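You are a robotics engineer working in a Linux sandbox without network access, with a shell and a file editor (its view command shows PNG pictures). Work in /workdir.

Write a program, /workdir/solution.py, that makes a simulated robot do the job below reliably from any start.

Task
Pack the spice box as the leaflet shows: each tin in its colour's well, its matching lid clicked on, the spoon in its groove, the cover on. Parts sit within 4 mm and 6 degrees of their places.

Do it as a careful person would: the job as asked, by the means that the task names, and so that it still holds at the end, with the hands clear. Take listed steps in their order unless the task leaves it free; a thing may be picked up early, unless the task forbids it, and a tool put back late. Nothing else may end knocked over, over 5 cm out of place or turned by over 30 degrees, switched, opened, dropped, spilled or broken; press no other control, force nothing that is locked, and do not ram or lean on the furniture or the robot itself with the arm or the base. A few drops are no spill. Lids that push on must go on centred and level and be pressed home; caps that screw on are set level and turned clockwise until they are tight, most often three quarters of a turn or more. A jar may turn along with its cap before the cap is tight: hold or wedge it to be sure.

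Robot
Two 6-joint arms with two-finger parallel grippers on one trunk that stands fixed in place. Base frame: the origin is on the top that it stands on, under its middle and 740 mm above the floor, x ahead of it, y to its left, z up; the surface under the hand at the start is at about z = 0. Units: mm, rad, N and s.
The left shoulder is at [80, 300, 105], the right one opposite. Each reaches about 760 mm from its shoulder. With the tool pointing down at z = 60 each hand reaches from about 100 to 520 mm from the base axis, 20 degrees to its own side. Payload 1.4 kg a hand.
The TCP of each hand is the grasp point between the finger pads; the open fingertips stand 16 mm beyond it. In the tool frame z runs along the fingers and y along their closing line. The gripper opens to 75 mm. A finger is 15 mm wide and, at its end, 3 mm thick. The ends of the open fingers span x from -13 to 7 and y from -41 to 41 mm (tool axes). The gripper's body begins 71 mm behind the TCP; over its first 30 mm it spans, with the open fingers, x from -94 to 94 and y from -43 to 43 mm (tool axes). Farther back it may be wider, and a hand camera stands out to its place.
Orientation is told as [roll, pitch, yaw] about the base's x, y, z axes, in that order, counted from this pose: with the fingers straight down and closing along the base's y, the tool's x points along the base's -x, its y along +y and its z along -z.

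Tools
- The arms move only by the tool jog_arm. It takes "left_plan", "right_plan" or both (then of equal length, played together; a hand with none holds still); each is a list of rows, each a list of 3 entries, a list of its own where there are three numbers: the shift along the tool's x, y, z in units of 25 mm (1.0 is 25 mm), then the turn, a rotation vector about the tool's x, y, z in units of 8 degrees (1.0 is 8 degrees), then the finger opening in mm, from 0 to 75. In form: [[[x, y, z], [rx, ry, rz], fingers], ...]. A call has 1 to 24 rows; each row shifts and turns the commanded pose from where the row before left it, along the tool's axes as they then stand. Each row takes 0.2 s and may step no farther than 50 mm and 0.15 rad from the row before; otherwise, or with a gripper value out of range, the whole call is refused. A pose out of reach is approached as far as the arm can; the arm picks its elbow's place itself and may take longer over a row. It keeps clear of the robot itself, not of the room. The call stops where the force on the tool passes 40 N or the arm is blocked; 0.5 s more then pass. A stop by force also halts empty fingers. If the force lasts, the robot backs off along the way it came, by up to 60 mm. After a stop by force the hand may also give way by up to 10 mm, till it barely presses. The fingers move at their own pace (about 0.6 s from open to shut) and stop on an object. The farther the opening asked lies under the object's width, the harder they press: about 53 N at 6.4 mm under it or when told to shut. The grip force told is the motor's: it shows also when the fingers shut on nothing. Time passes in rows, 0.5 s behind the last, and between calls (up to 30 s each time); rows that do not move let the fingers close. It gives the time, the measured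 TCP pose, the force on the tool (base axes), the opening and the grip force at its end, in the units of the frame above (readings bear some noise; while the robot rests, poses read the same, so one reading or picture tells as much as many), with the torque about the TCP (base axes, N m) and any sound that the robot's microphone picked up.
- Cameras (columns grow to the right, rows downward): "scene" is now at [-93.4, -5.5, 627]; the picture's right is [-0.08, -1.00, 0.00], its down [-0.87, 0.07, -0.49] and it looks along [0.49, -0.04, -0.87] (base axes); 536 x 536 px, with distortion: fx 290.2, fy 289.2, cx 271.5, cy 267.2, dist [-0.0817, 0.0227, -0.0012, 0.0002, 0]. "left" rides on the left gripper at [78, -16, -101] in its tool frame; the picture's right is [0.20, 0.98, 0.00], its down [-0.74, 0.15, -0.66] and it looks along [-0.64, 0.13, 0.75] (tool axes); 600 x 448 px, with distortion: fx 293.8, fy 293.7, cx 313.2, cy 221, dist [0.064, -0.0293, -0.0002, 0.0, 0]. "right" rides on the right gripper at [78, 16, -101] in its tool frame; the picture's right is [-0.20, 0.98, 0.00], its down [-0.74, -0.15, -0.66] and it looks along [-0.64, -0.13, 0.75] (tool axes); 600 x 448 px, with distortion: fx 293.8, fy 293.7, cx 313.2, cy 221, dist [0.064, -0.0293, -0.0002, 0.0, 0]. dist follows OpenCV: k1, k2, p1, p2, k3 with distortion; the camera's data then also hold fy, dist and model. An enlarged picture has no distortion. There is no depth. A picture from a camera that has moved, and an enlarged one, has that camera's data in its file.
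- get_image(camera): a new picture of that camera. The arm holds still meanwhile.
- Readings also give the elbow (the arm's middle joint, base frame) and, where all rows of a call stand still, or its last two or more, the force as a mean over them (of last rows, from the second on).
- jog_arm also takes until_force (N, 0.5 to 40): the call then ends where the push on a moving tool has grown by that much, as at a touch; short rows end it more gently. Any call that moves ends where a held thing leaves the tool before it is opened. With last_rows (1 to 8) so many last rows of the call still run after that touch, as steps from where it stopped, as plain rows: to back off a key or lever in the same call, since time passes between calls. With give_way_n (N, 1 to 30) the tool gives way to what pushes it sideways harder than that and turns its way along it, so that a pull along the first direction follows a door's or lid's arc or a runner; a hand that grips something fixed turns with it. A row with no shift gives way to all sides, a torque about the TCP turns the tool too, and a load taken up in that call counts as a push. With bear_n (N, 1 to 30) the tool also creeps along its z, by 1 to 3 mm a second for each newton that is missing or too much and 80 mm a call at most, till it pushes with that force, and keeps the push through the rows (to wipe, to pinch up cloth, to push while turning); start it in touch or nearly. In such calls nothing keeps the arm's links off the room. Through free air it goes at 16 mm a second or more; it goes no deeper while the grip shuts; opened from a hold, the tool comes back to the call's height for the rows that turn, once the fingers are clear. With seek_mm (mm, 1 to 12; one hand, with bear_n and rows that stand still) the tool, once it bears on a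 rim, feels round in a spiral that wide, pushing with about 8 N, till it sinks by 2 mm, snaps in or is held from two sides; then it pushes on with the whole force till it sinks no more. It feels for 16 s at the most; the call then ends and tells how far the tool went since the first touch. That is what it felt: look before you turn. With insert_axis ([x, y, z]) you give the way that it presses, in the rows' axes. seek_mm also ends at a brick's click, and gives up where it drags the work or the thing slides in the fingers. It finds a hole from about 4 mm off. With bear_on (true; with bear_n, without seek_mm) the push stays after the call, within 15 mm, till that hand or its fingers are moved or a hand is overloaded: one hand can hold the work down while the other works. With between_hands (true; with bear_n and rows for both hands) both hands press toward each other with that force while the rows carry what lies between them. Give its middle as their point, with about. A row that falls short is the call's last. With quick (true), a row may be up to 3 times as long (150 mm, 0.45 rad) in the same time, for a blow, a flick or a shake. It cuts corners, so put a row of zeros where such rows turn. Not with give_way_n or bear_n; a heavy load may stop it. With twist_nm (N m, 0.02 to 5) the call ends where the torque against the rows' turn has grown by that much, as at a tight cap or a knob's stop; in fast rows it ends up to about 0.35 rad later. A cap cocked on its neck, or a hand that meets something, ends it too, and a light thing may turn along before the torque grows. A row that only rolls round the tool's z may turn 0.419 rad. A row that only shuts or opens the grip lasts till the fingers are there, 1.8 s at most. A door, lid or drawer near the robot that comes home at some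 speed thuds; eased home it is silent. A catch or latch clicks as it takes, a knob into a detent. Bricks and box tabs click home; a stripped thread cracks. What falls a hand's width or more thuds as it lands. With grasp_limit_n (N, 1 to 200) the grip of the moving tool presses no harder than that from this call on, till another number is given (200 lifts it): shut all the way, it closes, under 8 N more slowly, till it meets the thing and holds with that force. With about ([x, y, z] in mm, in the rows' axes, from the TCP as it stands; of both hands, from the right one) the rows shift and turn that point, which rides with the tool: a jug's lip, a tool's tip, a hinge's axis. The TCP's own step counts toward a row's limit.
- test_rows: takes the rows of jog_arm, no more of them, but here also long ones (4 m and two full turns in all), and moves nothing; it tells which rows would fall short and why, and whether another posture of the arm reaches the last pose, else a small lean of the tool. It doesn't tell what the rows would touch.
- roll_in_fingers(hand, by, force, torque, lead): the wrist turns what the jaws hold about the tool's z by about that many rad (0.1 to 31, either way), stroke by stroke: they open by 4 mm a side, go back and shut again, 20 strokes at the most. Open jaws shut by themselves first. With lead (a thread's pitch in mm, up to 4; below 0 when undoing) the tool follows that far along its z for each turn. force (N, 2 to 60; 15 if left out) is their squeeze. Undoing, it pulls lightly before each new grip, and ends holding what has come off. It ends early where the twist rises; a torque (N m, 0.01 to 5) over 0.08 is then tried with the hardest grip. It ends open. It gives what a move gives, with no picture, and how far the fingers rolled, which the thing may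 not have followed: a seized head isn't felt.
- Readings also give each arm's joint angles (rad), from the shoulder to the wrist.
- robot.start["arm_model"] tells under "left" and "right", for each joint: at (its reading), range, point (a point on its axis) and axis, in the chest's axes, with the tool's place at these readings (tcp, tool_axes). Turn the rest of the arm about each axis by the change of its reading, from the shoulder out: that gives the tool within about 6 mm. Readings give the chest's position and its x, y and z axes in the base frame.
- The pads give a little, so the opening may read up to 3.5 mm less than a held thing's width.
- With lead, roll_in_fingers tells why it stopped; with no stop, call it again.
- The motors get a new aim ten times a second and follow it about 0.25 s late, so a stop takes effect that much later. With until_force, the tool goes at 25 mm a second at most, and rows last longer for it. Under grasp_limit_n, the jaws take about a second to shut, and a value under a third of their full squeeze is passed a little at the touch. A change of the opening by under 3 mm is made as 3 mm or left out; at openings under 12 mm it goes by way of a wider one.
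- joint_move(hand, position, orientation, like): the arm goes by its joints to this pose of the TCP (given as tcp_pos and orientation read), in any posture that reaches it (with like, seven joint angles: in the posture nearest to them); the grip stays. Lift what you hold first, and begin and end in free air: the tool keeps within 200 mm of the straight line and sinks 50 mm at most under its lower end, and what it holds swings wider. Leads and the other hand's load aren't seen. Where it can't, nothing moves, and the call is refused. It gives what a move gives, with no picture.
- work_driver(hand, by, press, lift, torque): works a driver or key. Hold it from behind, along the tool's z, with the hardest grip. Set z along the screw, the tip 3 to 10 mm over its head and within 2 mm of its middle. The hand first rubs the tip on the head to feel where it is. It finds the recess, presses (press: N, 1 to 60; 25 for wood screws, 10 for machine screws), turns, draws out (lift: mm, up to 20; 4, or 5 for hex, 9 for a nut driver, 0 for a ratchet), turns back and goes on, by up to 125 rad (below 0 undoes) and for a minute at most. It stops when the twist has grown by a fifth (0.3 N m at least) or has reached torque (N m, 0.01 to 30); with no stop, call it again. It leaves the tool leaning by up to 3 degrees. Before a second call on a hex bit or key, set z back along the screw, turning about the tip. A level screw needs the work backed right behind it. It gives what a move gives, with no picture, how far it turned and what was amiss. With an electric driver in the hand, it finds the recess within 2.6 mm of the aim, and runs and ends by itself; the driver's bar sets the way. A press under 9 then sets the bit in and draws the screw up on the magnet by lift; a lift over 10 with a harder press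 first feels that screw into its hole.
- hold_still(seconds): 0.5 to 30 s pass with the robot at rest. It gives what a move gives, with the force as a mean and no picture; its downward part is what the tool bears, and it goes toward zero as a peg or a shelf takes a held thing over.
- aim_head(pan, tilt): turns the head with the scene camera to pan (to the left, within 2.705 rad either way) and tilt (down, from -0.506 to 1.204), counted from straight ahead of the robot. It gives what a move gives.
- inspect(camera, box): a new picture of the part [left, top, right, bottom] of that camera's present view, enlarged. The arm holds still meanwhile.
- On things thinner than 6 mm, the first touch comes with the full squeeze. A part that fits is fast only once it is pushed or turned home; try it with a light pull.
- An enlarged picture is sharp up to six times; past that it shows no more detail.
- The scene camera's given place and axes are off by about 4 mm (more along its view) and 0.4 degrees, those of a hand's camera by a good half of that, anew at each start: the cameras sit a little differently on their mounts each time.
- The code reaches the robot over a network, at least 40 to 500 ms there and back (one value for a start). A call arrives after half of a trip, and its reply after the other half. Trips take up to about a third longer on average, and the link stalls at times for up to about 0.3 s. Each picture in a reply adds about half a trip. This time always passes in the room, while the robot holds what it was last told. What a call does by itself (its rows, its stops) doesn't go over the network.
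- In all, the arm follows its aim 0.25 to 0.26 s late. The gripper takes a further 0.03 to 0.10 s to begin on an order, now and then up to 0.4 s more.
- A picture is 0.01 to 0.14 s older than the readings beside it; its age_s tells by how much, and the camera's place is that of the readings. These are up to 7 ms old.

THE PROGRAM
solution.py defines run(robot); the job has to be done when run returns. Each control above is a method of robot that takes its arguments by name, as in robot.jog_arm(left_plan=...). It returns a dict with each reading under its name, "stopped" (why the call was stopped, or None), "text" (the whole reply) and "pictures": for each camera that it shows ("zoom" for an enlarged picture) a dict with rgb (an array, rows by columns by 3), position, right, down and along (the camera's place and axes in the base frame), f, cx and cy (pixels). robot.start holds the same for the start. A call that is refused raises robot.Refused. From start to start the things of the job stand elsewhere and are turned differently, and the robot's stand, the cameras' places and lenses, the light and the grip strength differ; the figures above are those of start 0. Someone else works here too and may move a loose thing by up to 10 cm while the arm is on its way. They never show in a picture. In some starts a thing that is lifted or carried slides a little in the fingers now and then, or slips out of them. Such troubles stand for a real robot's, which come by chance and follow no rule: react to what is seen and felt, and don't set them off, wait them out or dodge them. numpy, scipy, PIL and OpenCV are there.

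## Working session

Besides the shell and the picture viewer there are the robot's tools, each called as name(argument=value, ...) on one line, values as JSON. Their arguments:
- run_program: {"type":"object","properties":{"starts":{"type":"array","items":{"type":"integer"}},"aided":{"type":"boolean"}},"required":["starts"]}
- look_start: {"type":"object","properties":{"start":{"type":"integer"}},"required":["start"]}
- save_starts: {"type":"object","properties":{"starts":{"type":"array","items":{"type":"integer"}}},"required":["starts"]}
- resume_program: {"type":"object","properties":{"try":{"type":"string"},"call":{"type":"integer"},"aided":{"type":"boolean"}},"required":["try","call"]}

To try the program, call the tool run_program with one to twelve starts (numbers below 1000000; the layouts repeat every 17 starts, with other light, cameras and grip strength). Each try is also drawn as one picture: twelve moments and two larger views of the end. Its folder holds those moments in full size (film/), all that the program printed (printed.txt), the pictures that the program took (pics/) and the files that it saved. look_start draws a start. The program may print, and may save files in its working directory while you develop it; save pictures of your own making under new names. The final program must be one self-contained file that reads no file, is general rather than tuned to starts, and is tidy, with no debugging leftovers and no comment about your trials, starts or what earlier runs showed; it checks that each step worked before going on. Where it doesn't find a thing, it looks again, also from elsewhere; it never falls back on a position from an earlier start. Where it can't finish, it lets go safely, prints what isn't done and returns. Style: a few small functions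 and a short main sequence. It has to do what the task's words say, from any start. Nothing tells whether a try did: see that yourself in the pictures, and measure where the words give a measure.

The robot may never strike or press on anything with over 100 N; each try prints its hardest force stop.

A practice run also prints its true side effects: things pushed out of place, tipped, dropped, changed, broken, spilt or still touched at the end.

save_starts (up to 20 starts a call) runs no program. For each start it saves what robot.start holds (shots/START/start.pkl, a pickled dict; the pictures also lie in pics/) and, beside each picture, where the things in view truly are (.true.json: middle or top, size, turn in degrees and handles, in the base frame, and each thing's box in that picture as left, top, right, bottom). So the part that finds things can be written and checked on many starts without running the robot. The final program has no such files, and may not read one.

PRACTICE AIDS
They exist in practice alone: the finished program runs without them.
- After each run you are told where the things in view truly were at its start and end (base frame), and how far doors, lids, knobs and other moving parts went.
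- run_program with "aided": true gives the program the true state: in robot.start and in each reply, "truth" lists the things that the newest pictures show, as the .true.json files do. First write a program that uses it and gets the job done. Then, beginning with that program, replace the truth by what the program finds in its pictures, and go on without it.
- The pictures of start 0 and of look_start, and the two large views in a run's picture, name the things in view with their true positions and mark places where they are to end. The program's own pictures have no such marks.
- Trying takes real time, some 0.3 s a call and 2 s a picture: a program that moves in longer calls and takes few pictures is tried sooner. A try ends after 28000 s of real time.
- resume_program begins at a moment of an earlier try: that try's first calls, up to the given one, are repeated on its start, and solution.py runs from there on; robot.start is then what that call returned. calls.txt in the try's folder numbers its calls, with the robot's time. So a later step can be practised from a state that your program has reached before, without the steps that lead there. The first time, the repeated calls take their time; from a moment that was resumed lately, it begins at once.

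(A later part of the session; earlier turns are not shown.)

run_program(starts=[102,103,104,105,106,107])

```text
start 102: the program ran to its end; ended at 737 s after 408 calls; force stops 0; side effects: none; picture: runs/040_start102/film.png
truly, at the start (base frame, mm): spice box middle [394.0, 114.0, 14.0], turned -94.0 degrees; yellow turmeric tin middle [367.0, 268.0, 20.0], turned -83.0 degrees; black pepper tin middle [226.0, -306.0, 20.0], turned -65.0 degrees; red chilli tin middle [433.0, 364.0, 20.0], turned -85.0 degrees; green fennel tin middle [216.0, 248.0, 20.0], turned -75.0 degrees; white salt tin middle [433.0, -402.0, 20.0], turned -90.0 degrees; brown cumin tin middle [352.0, 364.0, 20.0], turned -77.0 degrees; orange sambar tin middle [169.0, -396.0, 20.0], turned -110.0 degrees; purple mustard tin middle [445.0, 290.0, 20.0], turned -82.0 degrees; blue dal tin middle [272.0, 338.0, 20.0], turned -82.0 degrees; spice spoon middle [607.0, 169.0, 10.0], turned -79.0 degrees; spice box cover middle [410.0, -254.0, 40.0], turned -91.0 degrees; yellow tin lid middle [174.0, 175.0, 12.0], turned -13.0 degrees; black tin lid middle [489.0, -47.0, 12.0], turned 21.0 degrees; red tin lid middle [522.0, 283.0, 12.0], turned 9.0 degrees; green tin lid middle [135.0, -82.0, 12.0], turned -20.0 degrees
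truly, at the end (base frame, mm): spice box middle [394.0, 114.0, 14.0], turned -94.0 degrees; yellow turmeric tin middle [367.0, 268.0, 20.0], turned -83.0 degrees; black pepper tin middle [226.0, -306.0, 20.0], turned -65.0 degrees; red chilli tin middle [466.0, 48.0, 28.0], turned -165.0 degrees; green fennel tin middle [216.0, 248.0, 20.0], turned -75.0 degrees; white salt tin middle [411.0, 112.0, 28.0], turned 87.0 degrees; brown cumin tin middle [352.0, 364.0, 20.0], turned -77.0 degrees; purple mustard tin middle [450.0, 291.0, 20.0], turned -83.0 degrees; blue dal tin middle [272.0, 338.0, 20.0], turned -82.0 degrees; spice spoon middle [607.0, 169.0, 10.0], turned -79.0 degrees; spice box cover middle [410.0, -254.0, 40.0], turned -91.0 degrees; yellow tin lid middle [174.0, 175.0, 12.0], turned -13.0 degrees; black tin lid middle [489.0, -47.0, 12.0], turned 21.0 degrees; red tin lid middle [522.0, 283.0, 12.0], turned 9.0 degrees; green tin lid middle [135.0, -82.0, 12.0], turned -20.0 degrees; white tin lid middle [523.0, 360.0, 12.0], turned 6.0 degrees
red:True/2 white:True/2

start 103: the program ran to its end; ended at 1387 s after 712 calls; force stops 0; side effects: none; picture: runs/040_start103/film.png
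truly, at the start (base frame, mm): spice box middle [407.0, 112.0, 14.0], turned -88.0 degrees; yellow turmeric tin middle [359.0, 263.0, 20.0], turned -91.0 degrees; black pepper tin middle [366.0, -396.0, 20.0], turned -81.0 degrees; red chilli tin middle [448.0, 345.0, 20.0], turned -87.0 degrees; green fennel tin middle [249.0, 267.0, 20.0], turned -55.0 degrees; white salt tin middle [432.0, -397.0, 20.0], turned -88.0 degrees; brown cumin tin middle [374.0, 393.0, 20.0], turned -104.0 degrees; orange sambar tin middle [194.0, -335.0, 20.0], turned -89.0 degrees; purple mustard tin middle [429.0, 269.0, 20.0], turned -102.0 degrees; blue dal tin middle [283.0, 361.0, 20.0], turned -111.0 degrees; spice spoon middle [584.0, 180.0, 10.0], turned -77.0 degrees; spice box cover middle [389.0, -249.0, 40.0], turned -89.0 degrees; yellow tin lid middle [192.0, 167.0, 12.0], turned -22.0 degrees; black tin lid middle [486.0, -47.0, 12.0], turned 14.0 degrees; red tin lid middle [498.0, 264.0, 12.0], turned 0.0 degrees; green tin lid middle [103.0, -110.0, 12.0], turned 1.0 degrees
truly, at the end (base frame, mm): spice box middle [407.0, 112.0, 14.0], turned -88.0 degrees; yellow turmeric tin middle [483.0, 174.0, 28.0], turned -89.0 degrees; black pepper tin middle [366.0, -396.0, 20.0], turned -81.0 degrees; red chilli tin middle [448.0, 345.0, 20.0], turned -87.0 degrees; green fennel tin middle [249.0, 267.0, 20.0], turned -55.0 degrees; white salt tin middle [432.0, -397.0, 20.0], turned -88.0 degrees; brown cumin tin middle [374.0, 393.0, 20.0], turned -104.0 degrees; orange sambar tin middle [194.0, -335.0, 20.0], turned -89.0 degrees; purple mustard tin middle [429.0, 269.0, 20.0], turned -102.0 degrees; blue dal tin middle [367.0, 50.0, 28.0], turned 69.0 degrees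; spice spoon middle [584.0, 180.0, 10.0], turned -77.0 degrees; spice box cover middle [389.0, -249.0, 40.0], turned -89.0 degrees; yellow tin lid middle [192.0, 167.0, 12.0], turned -22.0 degrees; black tin lid middle [486.0, -47.0, 12.0], turned 14.0 degrees; red tin lid middle [498.0, 264.0, 12.0], turned 0.0 degrees; green tin lid middle [106.0, -113.0, 12.0], turned 1.0 degrees
blue:True/7 yellow:True/7

start 104: the program ran to its end; ended at 904 s after 457 calls; force stops 0; side effects: none; picture: runs/040_start104/film.png
truly, at the start (base frame, mm): spice box middle [398.0, 111.0, 14.0], turned -98.0 degrees; yellow turmeric tin middle [360.0, 285.0, 20.0], turned -77.0 degrees; black pepper tin middle [368.0, -381.0, 20.0], turned -101.0 degrees; red chilli tin middle [432.0, 368.0, 20.0], turned -98.0 degrees; green fennel tin middle [236.0, 277.0, 20.0], turned -86.0 degrees; white salt tin middle [441.0, -389.0, 20.0], turned -84.0 degrees; brown cumin tin middle [353.0, 367.0, 20.0], turned -100.0 degrees; orange sambar tin middle [185.0, -344.0, 20.0], turned -62.0 degrees; purple mustard tin middle [430.0, 274.0, 20.0], turned -96.0 degrees; blue dal tin middle [273.0, 395.0, 20.0], turned -111.0 degrees; spice spoon middle [587.0, 166.0, 10.0], turned -86.0 degrees; spice box cover middle [400.0, -232.0, 40.0], turned -89.0 degrees; yellow tin lid middle [211.0, 206.0, 12.0], turned -14.0 degrees; black tin lid middle [434.0, -85.0, 12.0], turned -1.0 degrees; red tin lid middle [496.0, 281.0, 12.0], turned 2.0 degrees; green tin lid middle [201.0, -140.0, 12.0], turned -2.0 degrees
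truly, at the end (base frame, mm): spice box middle [398.0, 111.0, 14.0], turned -98.0 degrees; yellow turmeric tin middle [289.0, 343.0, 20.0], turned -81.0 degrees; black pepper tin middle [474.0, 100.0, 28.0], turned -77.0 degrees; red chilli tin middle [432.0, 368.0, 20.0], turned -98.0 degrees; green fennel tin middle [423.0, 168.0, 28.0], turned -178.0 degrees; white salt tin middle [441.0, -389.0, 20.0], turned -84.0 degrees; brown cumin tin middle [353.0, 367.0, 20.0], turned -100.0 degrees; orange sambar tin middle [185.0, -344.0, 20.0], turned -62.0 degrees; purple mustard tin middle [430.0, 274.0, 20.0], turned -96.0 degrees; blue dal tin middle [273.0, 395.0, 20.0], turned -111.0 degrees; spice spoon middle [587.0, 166.0, 10.0], turned -86.0 degrees; spice box cover middle [400.0, -232.0, 40.0], turned -89.0 degrees; yellow tin lid middle [211.0, 206.0, 12.0], turned -14.0 degrees; black tin lid middle [434.0, -85.0, 12.0], turned -1.0 degrees; red tin lid middle [496.0, 281.0, 12.0], turned 2.0 degrees; green tin lid middle [201.0, -140.0, 12.0], turned -2.0 degrees
black:True/2 green:True/2

start 105: the program ran to its end; ended at 1014 s after 465 calls; force stops 0; side effects: none; picture: runs/040_start105/film.png
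truly, at the start (base frame, mm): spice box middle [396.0, 108.0, 14.0], turned -89.0 degrees; yellow turmeric tin middle [347.0, 273.0, 20.0], turned -90.0 degrees; black pepper tin middle [340.0, -391.0, 20.0], turned -85.0 degrees; red chilli tin middle [442.0, 385.0, 20.0], turned -114.0 degrees; green fennel tin middle [228.0, 280.0, 20.0], turned -110.0 degrees; white salt tin middle [407.0, -388.0, 20.0], turned -93.0 degrees; brown cumin tin middle [359.0, 370.0, 20.0], turned -103.0 degrees; orange sambar tin middle [218.0, -366.0, 20.0], turned -99.0 degrees; purple mustard tin middle [442.0, 290.0, 20.0], turned -76.0 degrees; blue dal tin middle [241.0, 380.0, 20.0], turned -99.0 degrees; spice spoon middle [560.0, 170.0, 10.0], turned -76.0 degrees; spice box cover middle [399.0, -238.0, 40.0], turned -88.0 degrees; yellow tin lid middle [184.0, 207.0, 12.0], turned 12.0 degrees; black tin lid middle [491.0, -72.0, 12.0], turned 22.0 degrees; red tin lid middle [512.0, 273.0, 12.0], turned 0.0 degrees; green tin lid middle [102.0, -107.0, 12.0], turned 34.0 degrees
truly, at the end (base frame, mm): spice box middle [396.0, 108.0, 14.0], turned -89.0 degrees; yellow turmeric tin middle [338.0, 274.0, 20.0], turned -82.0 degrees; black pepper tin middle [340.0, -391.0, 20.0], turned -85.0 degrees; red chilli tin middle [442.0, 385.0, 20.0], turned -114.0 degrees; green fennel tin middle [228.0, 280.0, 20.0], turned -110.0 degrees; white salt tin middle [407.0, -388.0, 20.0], turned -93.0 degrees; brown cumin tin middle [413.0, 49.0, 28.0], turned 162.0 degrees; orange sambar tin middle [350.0, 168.0, 28.0], turned 65.0 degrees; purple mustard tin middle [442.0, 290.0, 20.0], turned -76.0 degrees; blue dal tin middle [241.0, 380.0, 20.0], turned -99.0 degrees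; spice spoon middle [560.0, 170.0, 10.0], turned -76.0 degrees; spice box cover middle [399.0, -238.0, 40.0], turned -88.0 degrees; black tin lid middle [491.0, -72.0, 12.0], turned 22.0 degrees; red tin lid middle [512.0, 273.0, 12.0], turned 0.0 degrees; green tin lid middle [102.0, -107.0, 12.0], turned 34.0 degrees; white tin lid middle [522.0, 379.0, 12.0], turned 0.0 degrees
brown:True/2 orange:True/2

start 106: the program ran to its end; ended at 638 s after 327 calls; force stops 1, the hardest at 40 N; side effects: none; picture: runs/040_start106/film.png
truly, at the start (base frame, mm): spice box middle [411.0, 105.0, 14.0], turned -89.0 degrees; yellow turmeric tin middle [360.0, 260.0, 20.0], turned -60.0 degrees; black pepper tin middle [366.0, -390.0, 20.0], turned -104.0 degrees; red chilli tin middle [436.0, 340.0, 20.0], turned -71.0 degrees; green fennel tin middle [285.0, 253.0, 20.0], turned -93.0 degrees; white salt tin middle [443.0, -386.0, 20.0], turned -87.0 degrees; brown cumin tin middle [340.0, 366.0, 20.0], turned -79.0 degrees; purple mustard tin middle [433.0, 273.0, 20.0], turned -90.0 degrees; blue dal tin middle [242.0, 356.0, 20.0], turned -78.0 degrees; spice spoon middle [609.0, 179.0, 10.0], turned -103.0 degrees; spice box cover middle [409.0, -235.0, 40.0], turned -92.0 degrees; yellow tin lid middle [211.0, 203.0, 12.0], turned 1.0 degrees; black tin lid middle [472.0, -75.0, 12.0], turned 35.0 degrees; red tin lid middle [522.0, 281.0, 12.0], turned 11.0 degrees; green tin lid middle [144.0, -82.0, 12.0], turned 14.0 degrees; white tin lid middle [516.0, 397.0, 12.0], turned -17.0 degrees
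truly, at the end (base frame, mm): spice box middle [411.0, 105.0, 14.0], turned -89.0 degrees; yellow turmeric tin middle [360.0, 260.0, 20.0], turned -60.0 degrees; black pepper tin middle [366.0, -390.0, 20.0], turned -104.0 degrees; red chilli tin middle [436.0, 340.0, 20.0], turned -71.0 degrees; green fennel tin middle [285.0, 253.0, 20.0], turned -93.0 degrees; white salt tin middle [428.0, 105.0, 28.0], turned -142.0 degrees; brown cumin tin middle [340.0, 366.0, 20.0], turned -79.0 degrees; orange sambar tin middle [148.0, -375.0, 20.0], turned -84.0 degrees; purple mustard tin middle [433.0, 273.0, 20.0], turned -90.0 degrees; blue dal tin middle [368.0, 45.0, 28.0], turned -155.0 degrees; spice spoon middle [609.0, 179.0, 10.0], turned -103.0 degrees; spice box cover middle [411.0, -232.0, 40.0], turned -92.0 degrees; yellow tin lid middle [211.0, 203.0, 12.0], turned 1.0 degrees; black tin lid middle [472.0, -75.0, 12.0], turned 35.0 degrees; red tin lid middle [522.0, 281.0, 12.0], turned 11.0 degrees; green tin lid middle [144.0, -82.0, 12.0], turned 14.0 degrees
white:True/1 blue:True/1

start 107: the program ran to its end; ended at 990 s after 455 calls; force stops 0; side effects: none; picture: runs/040_start107/film.png
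truly, at the start (base frame, mm): spice box middle [397.0, 111.0, 14.0], turned -87.0 degrees; yellow turmeric tin middle [368.0, 263.0, 20.0], turned -96.0 degrees; black pepper tin middle [352.0, -380.0, 20.0], turned -91.0 degrees; red chilli tin middle [425.0, 376.0, 20.0], turned -83.0 degrees; green fennel tin middle [197.0, 245.0, 20.0], turned -119.0 degrees; white salt tin middle [447.0, -399.0, 20.0], turned -92.0 degrees; brown cumin tin middle [339.0, 347.0, 20.0], turned -98.0 degrees; orange sambar tin middle [175.0, -363.0, 20.0], turned -95.0 degrees; purple mustard tin middle [438.0, 295.0, 20.0], turned -68.0 degrees; blue dal tin middle [205.0, 350.0, 20.0], turned -99.0 degrees; spice spoon middle [586.0, 177.0, 10.0], turned -57.0 degrees; spice box cover middle [403.0, -224.0, 40.0], turned -86.0 degrees; yellow tin lid middle [208.0, 171.0, 12.0], turned 0.0 degrees; black tin lid middle [433.0, -47.0, 12.0], turned -18.0 degrees; red tin lid middle [521.0, 278.0, 12.0], turned 5.0 degrees; green tin lid middle [168.0, -97.0, 12.0], turned -11.0 degrees
truly, at the end (base frame, mm): spice box middle [397.0, 111.0, 14.0], turned -87.0 degrees; yellow turmeric tin middle [368.0, 263.0, 20.0], turned -96.0 degrees; black pepper tin middle [474.0, 115.0, 28.0], turned 125.0 degrees; red chilli tin middle [425.0, 376.0, 20.0], turned -83.0 degrees; green fennel tin middle [197.0, 245.0, 20.0], turned -119.0 degrees; white salt tin middle [447.0, -399.0, 20.0], turned -92.0 degrees; brown cumin tin middle [339.0, 347.0, 20.0], turned -98.0 degrees; orange sambar tin middle [175.0, -363.0, 20.0], turned -95.0 degrees; purple mustard tin middle [354.0, 108.0, 28.0], turned -162.0 degrees; blue dal tin middle [205.0, 350.0, 20.0], turned -99.0 degrees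; spice spoon middle [586.0, 177.0, 10.0], turned -57.0 degrees; spice box cover middle [403.0, -224.0, 40.0], turned -86.0 degrees; yellow tin lid middle [208.0, 171.0, 12.0], turned 0.0 degrees; black tin lid middle [433.0, -47.0, 12.0], turned -18.0 degrees; red tin lid middle [521.0, 278.0, 12.0], turned 5.0 degrees; white tin lid middle [511.0, 370.0, 12.0], turned 11.0 degrees
purple:True/3 black:True/2
```

```bash
cd /workdir && cp tmp/final_v9.py solution.py; for d in runs/040*; do echo "== $d $(ls $d/pics | wc -l)"; grep -E "anywhere|TROUBLE|DROPPED|stopped" $d/out.txt | grep -v test_rows | sed 's/axis.*tilt/tilt/' | cut -c1-130; done
```

```text
== runs/040_start102 336
 179.4 #109    anywhere red tin mid [220.4  -9.2  11.2] tilt 99 views 28-48
 217.7 #115 STAGING TROUBLE the red tin is not where it was
 280.9 #160    anywhere red tin mid [215.5 -35.4  14.7] tilt 37 views 51-71
 280.9 #160 STAGING TROUBLE no plan to stage it
 280.9 #160 STAGING TROUBLE no plan to stage it
 280.9 #160 DROPPED red
 375.5 #206    anywhere red tin mid [210.5 -38.   22. ] tilt 99 views 72-92
 554.7 #313    anywhere white tin mid [ 419.5 -394.6    8.9] tilt 1 views 110-130
 554.7 #313 STAGING TROUBLE no plan to stage it
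 554.7 #313 STAGING TROUBLE no plan to stage it
 554.7 #313 STAGING TROUBLE no plan to stage it
 554.7 #313 DROPPED white
 649.2 #359    anywhere white tin mid [ 410.2 -398.3   17.1] tilt 1 views 131-151
== runs/040_start103 580
 200.0 #111    anywhere blue tin mid [191.7 -55.3  22.3] tilt 92 views 28-48
 252.3 #129 DROPPED blue
 324.7 #175    anywhere blue tin mid [199.3 -47.3  24.8] tilt 179 views 54-74
 450.5 #239    anywhere blue tin mid [196.9 -54.1  25.1] tilt 87 views 80-100
 489.7 #246 TROUBLE the blue tin lies another way up
 494.4 #249 TROUBLE the blue tin lies another way up
 498.7 #252 TROUBLE the blue tin lies another way up
 503.3 #255 TROUBLE the blue tin lies another way up
 665.7 #363    anywhere yellow tin mid [188.5 -57.6  24.6] tilt 91 views 125-145
 719.4 #383 DROPPED yellow
 791.5 #429    anywhere yellow tin mid [203.7 -43.1  17.3] tilt 8 views 152-172
 827.3 #433 TROUBLE the yellow tin lies another way up
 960.5 #500    anywhere yellow tin mid [181.6 -16.5  18.7] tilt 89 views 180-200
 998.8 #508 TROUBLE the yellow tin is not where it was
1072.5 #554    anywhere yellow tin mid [181.5 -20.5  23.4] tilt 92 views 205-225
1111.0 #562 TROUBLE the yellow tin is not where it was
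1184.7 #608    anywhere yellow tin mid [181.1 -20.1  22.2] tilt 91 views 230-250
1258.6 #640    > jog_arm {} {'stopped': 'stopped in row 1 (left hand): the held thing left the tool; the commanded pose is now the
1258.6 #640 TROUBLE the yellow tin is not in the fingers
1326.0 #686    anywhere yellow tin mid [207.3 -42.8  20.3] tilt 4 views 260-280
== runs/040_start104 388
 108.6 #54 STAGING TROUBLE the black tin is not where it was
 183.9 #101    anywhere black tin mid [ 344.8 -395.3   11.5] tilt 3 views 27-47
 221.4 #106 STAGING TROUBLE the black tin is not where it was
 233.0 #109 STAGING TROUBLE the black tin lies another way up
 238.0 #113 STAGING TROUBLE the black tin is not where it was
 311.6 #159    anywhere black tin mid [ 343.9 -395.5   13.3] tilt 2 views 53-73
 311.6 #159 STAGING TROUBLE no plan to stage it
 311.6 #159 STAGING TROUBLE no plan to stage it
 311.6 #159 DROPPED black
 411.1 #205    anywhere black tin mid [ 343.5 -394.8   13.3] tilt 4 views 74-94
 604.7 #311    anywhere green tin mid [207.7  12.3  23. ] tilt 101 views 113-133
 640.7 #317 STAGING TROUBLE the green tin is not where it was
 712.6 #363    anywhere green tin mid [436.5 145.3  29.5] tilt 2 views 137-157
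 712.6 #363 STAGING TROUBLE no plan to stage it
 712.6 #363 STAGING TROUBLE no plan to stage it
 712.6 #363 DROPPED green
 811.9 #409    anywhere green tin mid [205.4  17.3  21.3] tilt 90 views 158-178
== runs/040_start105 388
 117.9 #50 STAGING TROUBLE the brown tin is not where it was
 200.4 #95    anywhere brown tin mid [290.7 358.3  21.7] tilt 3 views 25-45
 344.3 #164    anywhere brown tin mid [207.2  14.7  25.4] tilt 95 views 53-73
 386.8 #173 STAGING TROUBLE the brown tin is not where it was
 474.2 #219    anywhere brown tin mid [278.4  10.7  29.1] tilt 3 views 78-98
 474.2 #219 STAGING TROUBLE no plan to stage it
 474.2 #219 STAGING TROUBLE no plan to stage it
 474.2 #219 DROPPED brown
 586.3 #265    anywhere brown tin mid [207.2  15.1  25. ] tilt 94 views 99-119
 803.9 #373    anywhere orange tin mid [ 216.4 -361.2   32.6] tilt 6 views 137-157
 803.9 #373 STAGING TROUBLE no plan to stage it
 803.9 #373 STAGING TROUBLE no plan to stage it
 803.9 #373 STAGING TROUBLE no plan to stage it
 803.9 #373 DROPPED orange
 916.5 #419    anywhere orange tin mid [ 216.1 -360.7   33.4] tilt 7 views 158-178
== runs/040_start106 270
 124.5 #61    > jog_arm {} {'stopped': 'stopped in row 3 (right hand): the force on the tool passed its limit at 40 N (the reading
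 205.2 #111    anywhere white tin mid [190.1  32.1  26.5] tilt 3 views 28-48
 205.2 #111 STAGING TROUBLE no plan to stage it
 205.2 #111 STAGING TROUBLE no plan to stage it
 205.2 #111 STAGING TROUBLE no plan to stage it
 205.2 #111 DROPPED white
 308.2 #157    anywhere white tin mid [190.4  32.7  26.6] tilt 3 views 49-69
 470.5 #250    anywhere blue tin mid [252.6 364.   22. ] tilt 3 views 83-103
 470.5 #250 STAGING TROUBLE no plan to stage it
 470.5 #250 STAGING TROUBLE no plan to stage it
 470.5 #250 STAGING TROUBLE no plan to stage it
 470.5 #250 DROPPED blue
 573.0 #296    anywhere blue tin mid [252.5 363.6  22.5] tilt 1 views 104-124
== runs/040_start107 362
 242.1 #116    anywhere purple tin mid [248.  -70.8  26.2] tilt 91 views 30-50
 301.0 #134 DROPPED purple
 388.1 #180    anywhere purple tin mid [258.9 -75.5  24.7] tilt 173 views 56-76
 541.3 #249    anywhere purple tin mid [259.4 -79.5  28.9] tilt 93 views 84-104
 768.9 #361    anywhere black tin mid [ 348.8 -386.1   17.9] tilt 4 views 124-144
 768.9 #361 STAGING TROUBLE no plan to stage it
 768.9 #361 STAGING TROUBLE no plan to stage it
 768.9 #361 STAGING TROUBLE no plan to stage it
 768.9 #361 DROPPED black
 883.9 #407    anywhere black tin mid [ 349.6 -385.6   18.2] tilt 2 views 145-165
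```

```bash
cd /workdir && ls && ls runs 2>/dev/null | tail -20; cmp solution.py tmp/final_v9.py && echo same; wc -l src/* ; diff -r src src_v9
```

```text
__pycache__
dev
pics
runs
shots
solution.py
src
src_v1
src_v2
src_v3
src_v4
src_v5
src_v6a
src_v6b
src_v6c
src_v7
src_v8
src_v8a
src_v9
start0
tmp
033_start153
033_start154
034_start155
034_start156
034_start157
034_start158
034_start159
034_start160
034_start161
034_start162
036_start159
037_start160
038_start160
039_start160
040_start102
040_start103
040_start104
040_start105
040_start106
040_start107
same
  154 src/p1_base.py
  286 src/p2_models.py
  255 src/p3_vision.py
  212 src/p4_arm.py
  427 src/p5_task.py
 1334 total
diff -r src/p2_models.py src_v9/p2_models.py
15c15
< PAINT = {"table": (1, 1, 1), "wood": (0.81, 0.63, 0.56), "finger": (0.3, 0.33, 0.38), "bottom": (1.1, 1.2, 1.4),
---
> PAINT = {"table": (1, 1, 1), "wood": (0.81, 0.63, 0.56), "finger": (0.3, 0.33, 0.38),
50d49
<     proof = 0.17  # how much better one of them must match to be believed
77,78c76,77
<         """The way to take it from the side that is up; in doubt, from its top."""
<         return max(self.grips, key=lambda grip: (self.pose @ tipped(0, 0, grip.roll))[2, 2] - abs(grip.roll) / 500)
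---
>         """The way to take it from the side that is up."""
>         return max(self.grips, key=lambda grip: (self.pose @ tipped(0, 0, grip.roll))[2, 2])
163,166c162,163
<     middle, tumbles = 20, list(product(range(0, 360, 20), (25, 50, 75, 90)))
<     rocks, rests = [(25, 0)], [(90, 0), (110, 0)]
<     doubles, proof = [tipped(19.5, 0, 180)], 0.5
<     grips, depth, doubt = [Grip(roll, 30, 42.5, 64, 10) for roll in (0, 180)], 20, 0.22
---
>     middle, tumbles, rocks, rests = 20, list(product(range(0, 360, 20), (25, 50, 75, 90))), [(25, 0)], [(90, 0)]
>     grips, depth, doubt = [Grip(0, 30, 42.5, 64, 10)], 20, 0.22
173c170
<         model = {"inner": arc(22, 40, 16, 105, 255)}
---
>         model = {self.name: arc(22, 40, 16, 105, 255)}
175,177c172,174
<             model = {self.colour + " spice": arc(21, 40, 48), "inner": arc(21, 35.1, 12, -60, 60)}
<         if eye[2] < -15:  # its bottom shows steel, and no spice
<             model |= {"bottom": arc(20.5, 0, 32, 360, 0), self.colour + " spice": arc(20.5, 0, 32)}
---
>             model = {self.colour + " spice": arc(21, 40, 48), self.name: arc(21, 35.1, 12, -60, 60)}
>         if eye[2] < -15:  # no spice may show in its bottom
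>             model[self.colour + " spice"] = arc(20.5, 0, 32)
diff -r src/p3_vision.py src_v9/p3_vision.py
246c246
<     leads = [sum(support(view, double) - support(view, pose) - thing.proof for view in views_of(views, position(pose))) for double in doubles]
---
>     leads = [sum(support(view, double) - support(view, pose) - 0.17 for view in views_of(views, position(pose))) for double in doubles]
diff -r src/p4_arm.py src_v9/p4_arm.py
159d158
<         """Open or shut, and wait long enough for a gripper that starts late."""
161c160
<         self.follow([self.command] * 4)
---
>         self.follow([self.command])
diff -r src/p5_task.py src_v9/p5_task.py
198,199c198,199
<         bigs = [big for big in (self.box, self.cover) if big.pose is not None]
<         tops = [carry(big.pose, block(range(-130, 131, 4), range(-112, 113, 4), [big.shape[0][3] - 4])) for big in bigs]
---
>         tops = [carry(big.pose, block(range(-130, 131, 4), range(-112, 113, 4), [big.shape[0][3] - 4]))
>                 for big in (self.box, self.cover) if big.pose is not None]
204d203
<         woods = [big.solids(big.pose)[0] for big in bigs]
207d205
<         finds += find_all([view.without(twins + woods, 0) for view in views], thing, spots, thing.turns + thing.tumbles, 0.03)
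407c405
<     for _ in range(15):
---
>     for _ in range(10):
414c412
<     raise Trouble("fifteen attempts were not enough")
---
>     raise Trouble("ten attempts were not enough")
```

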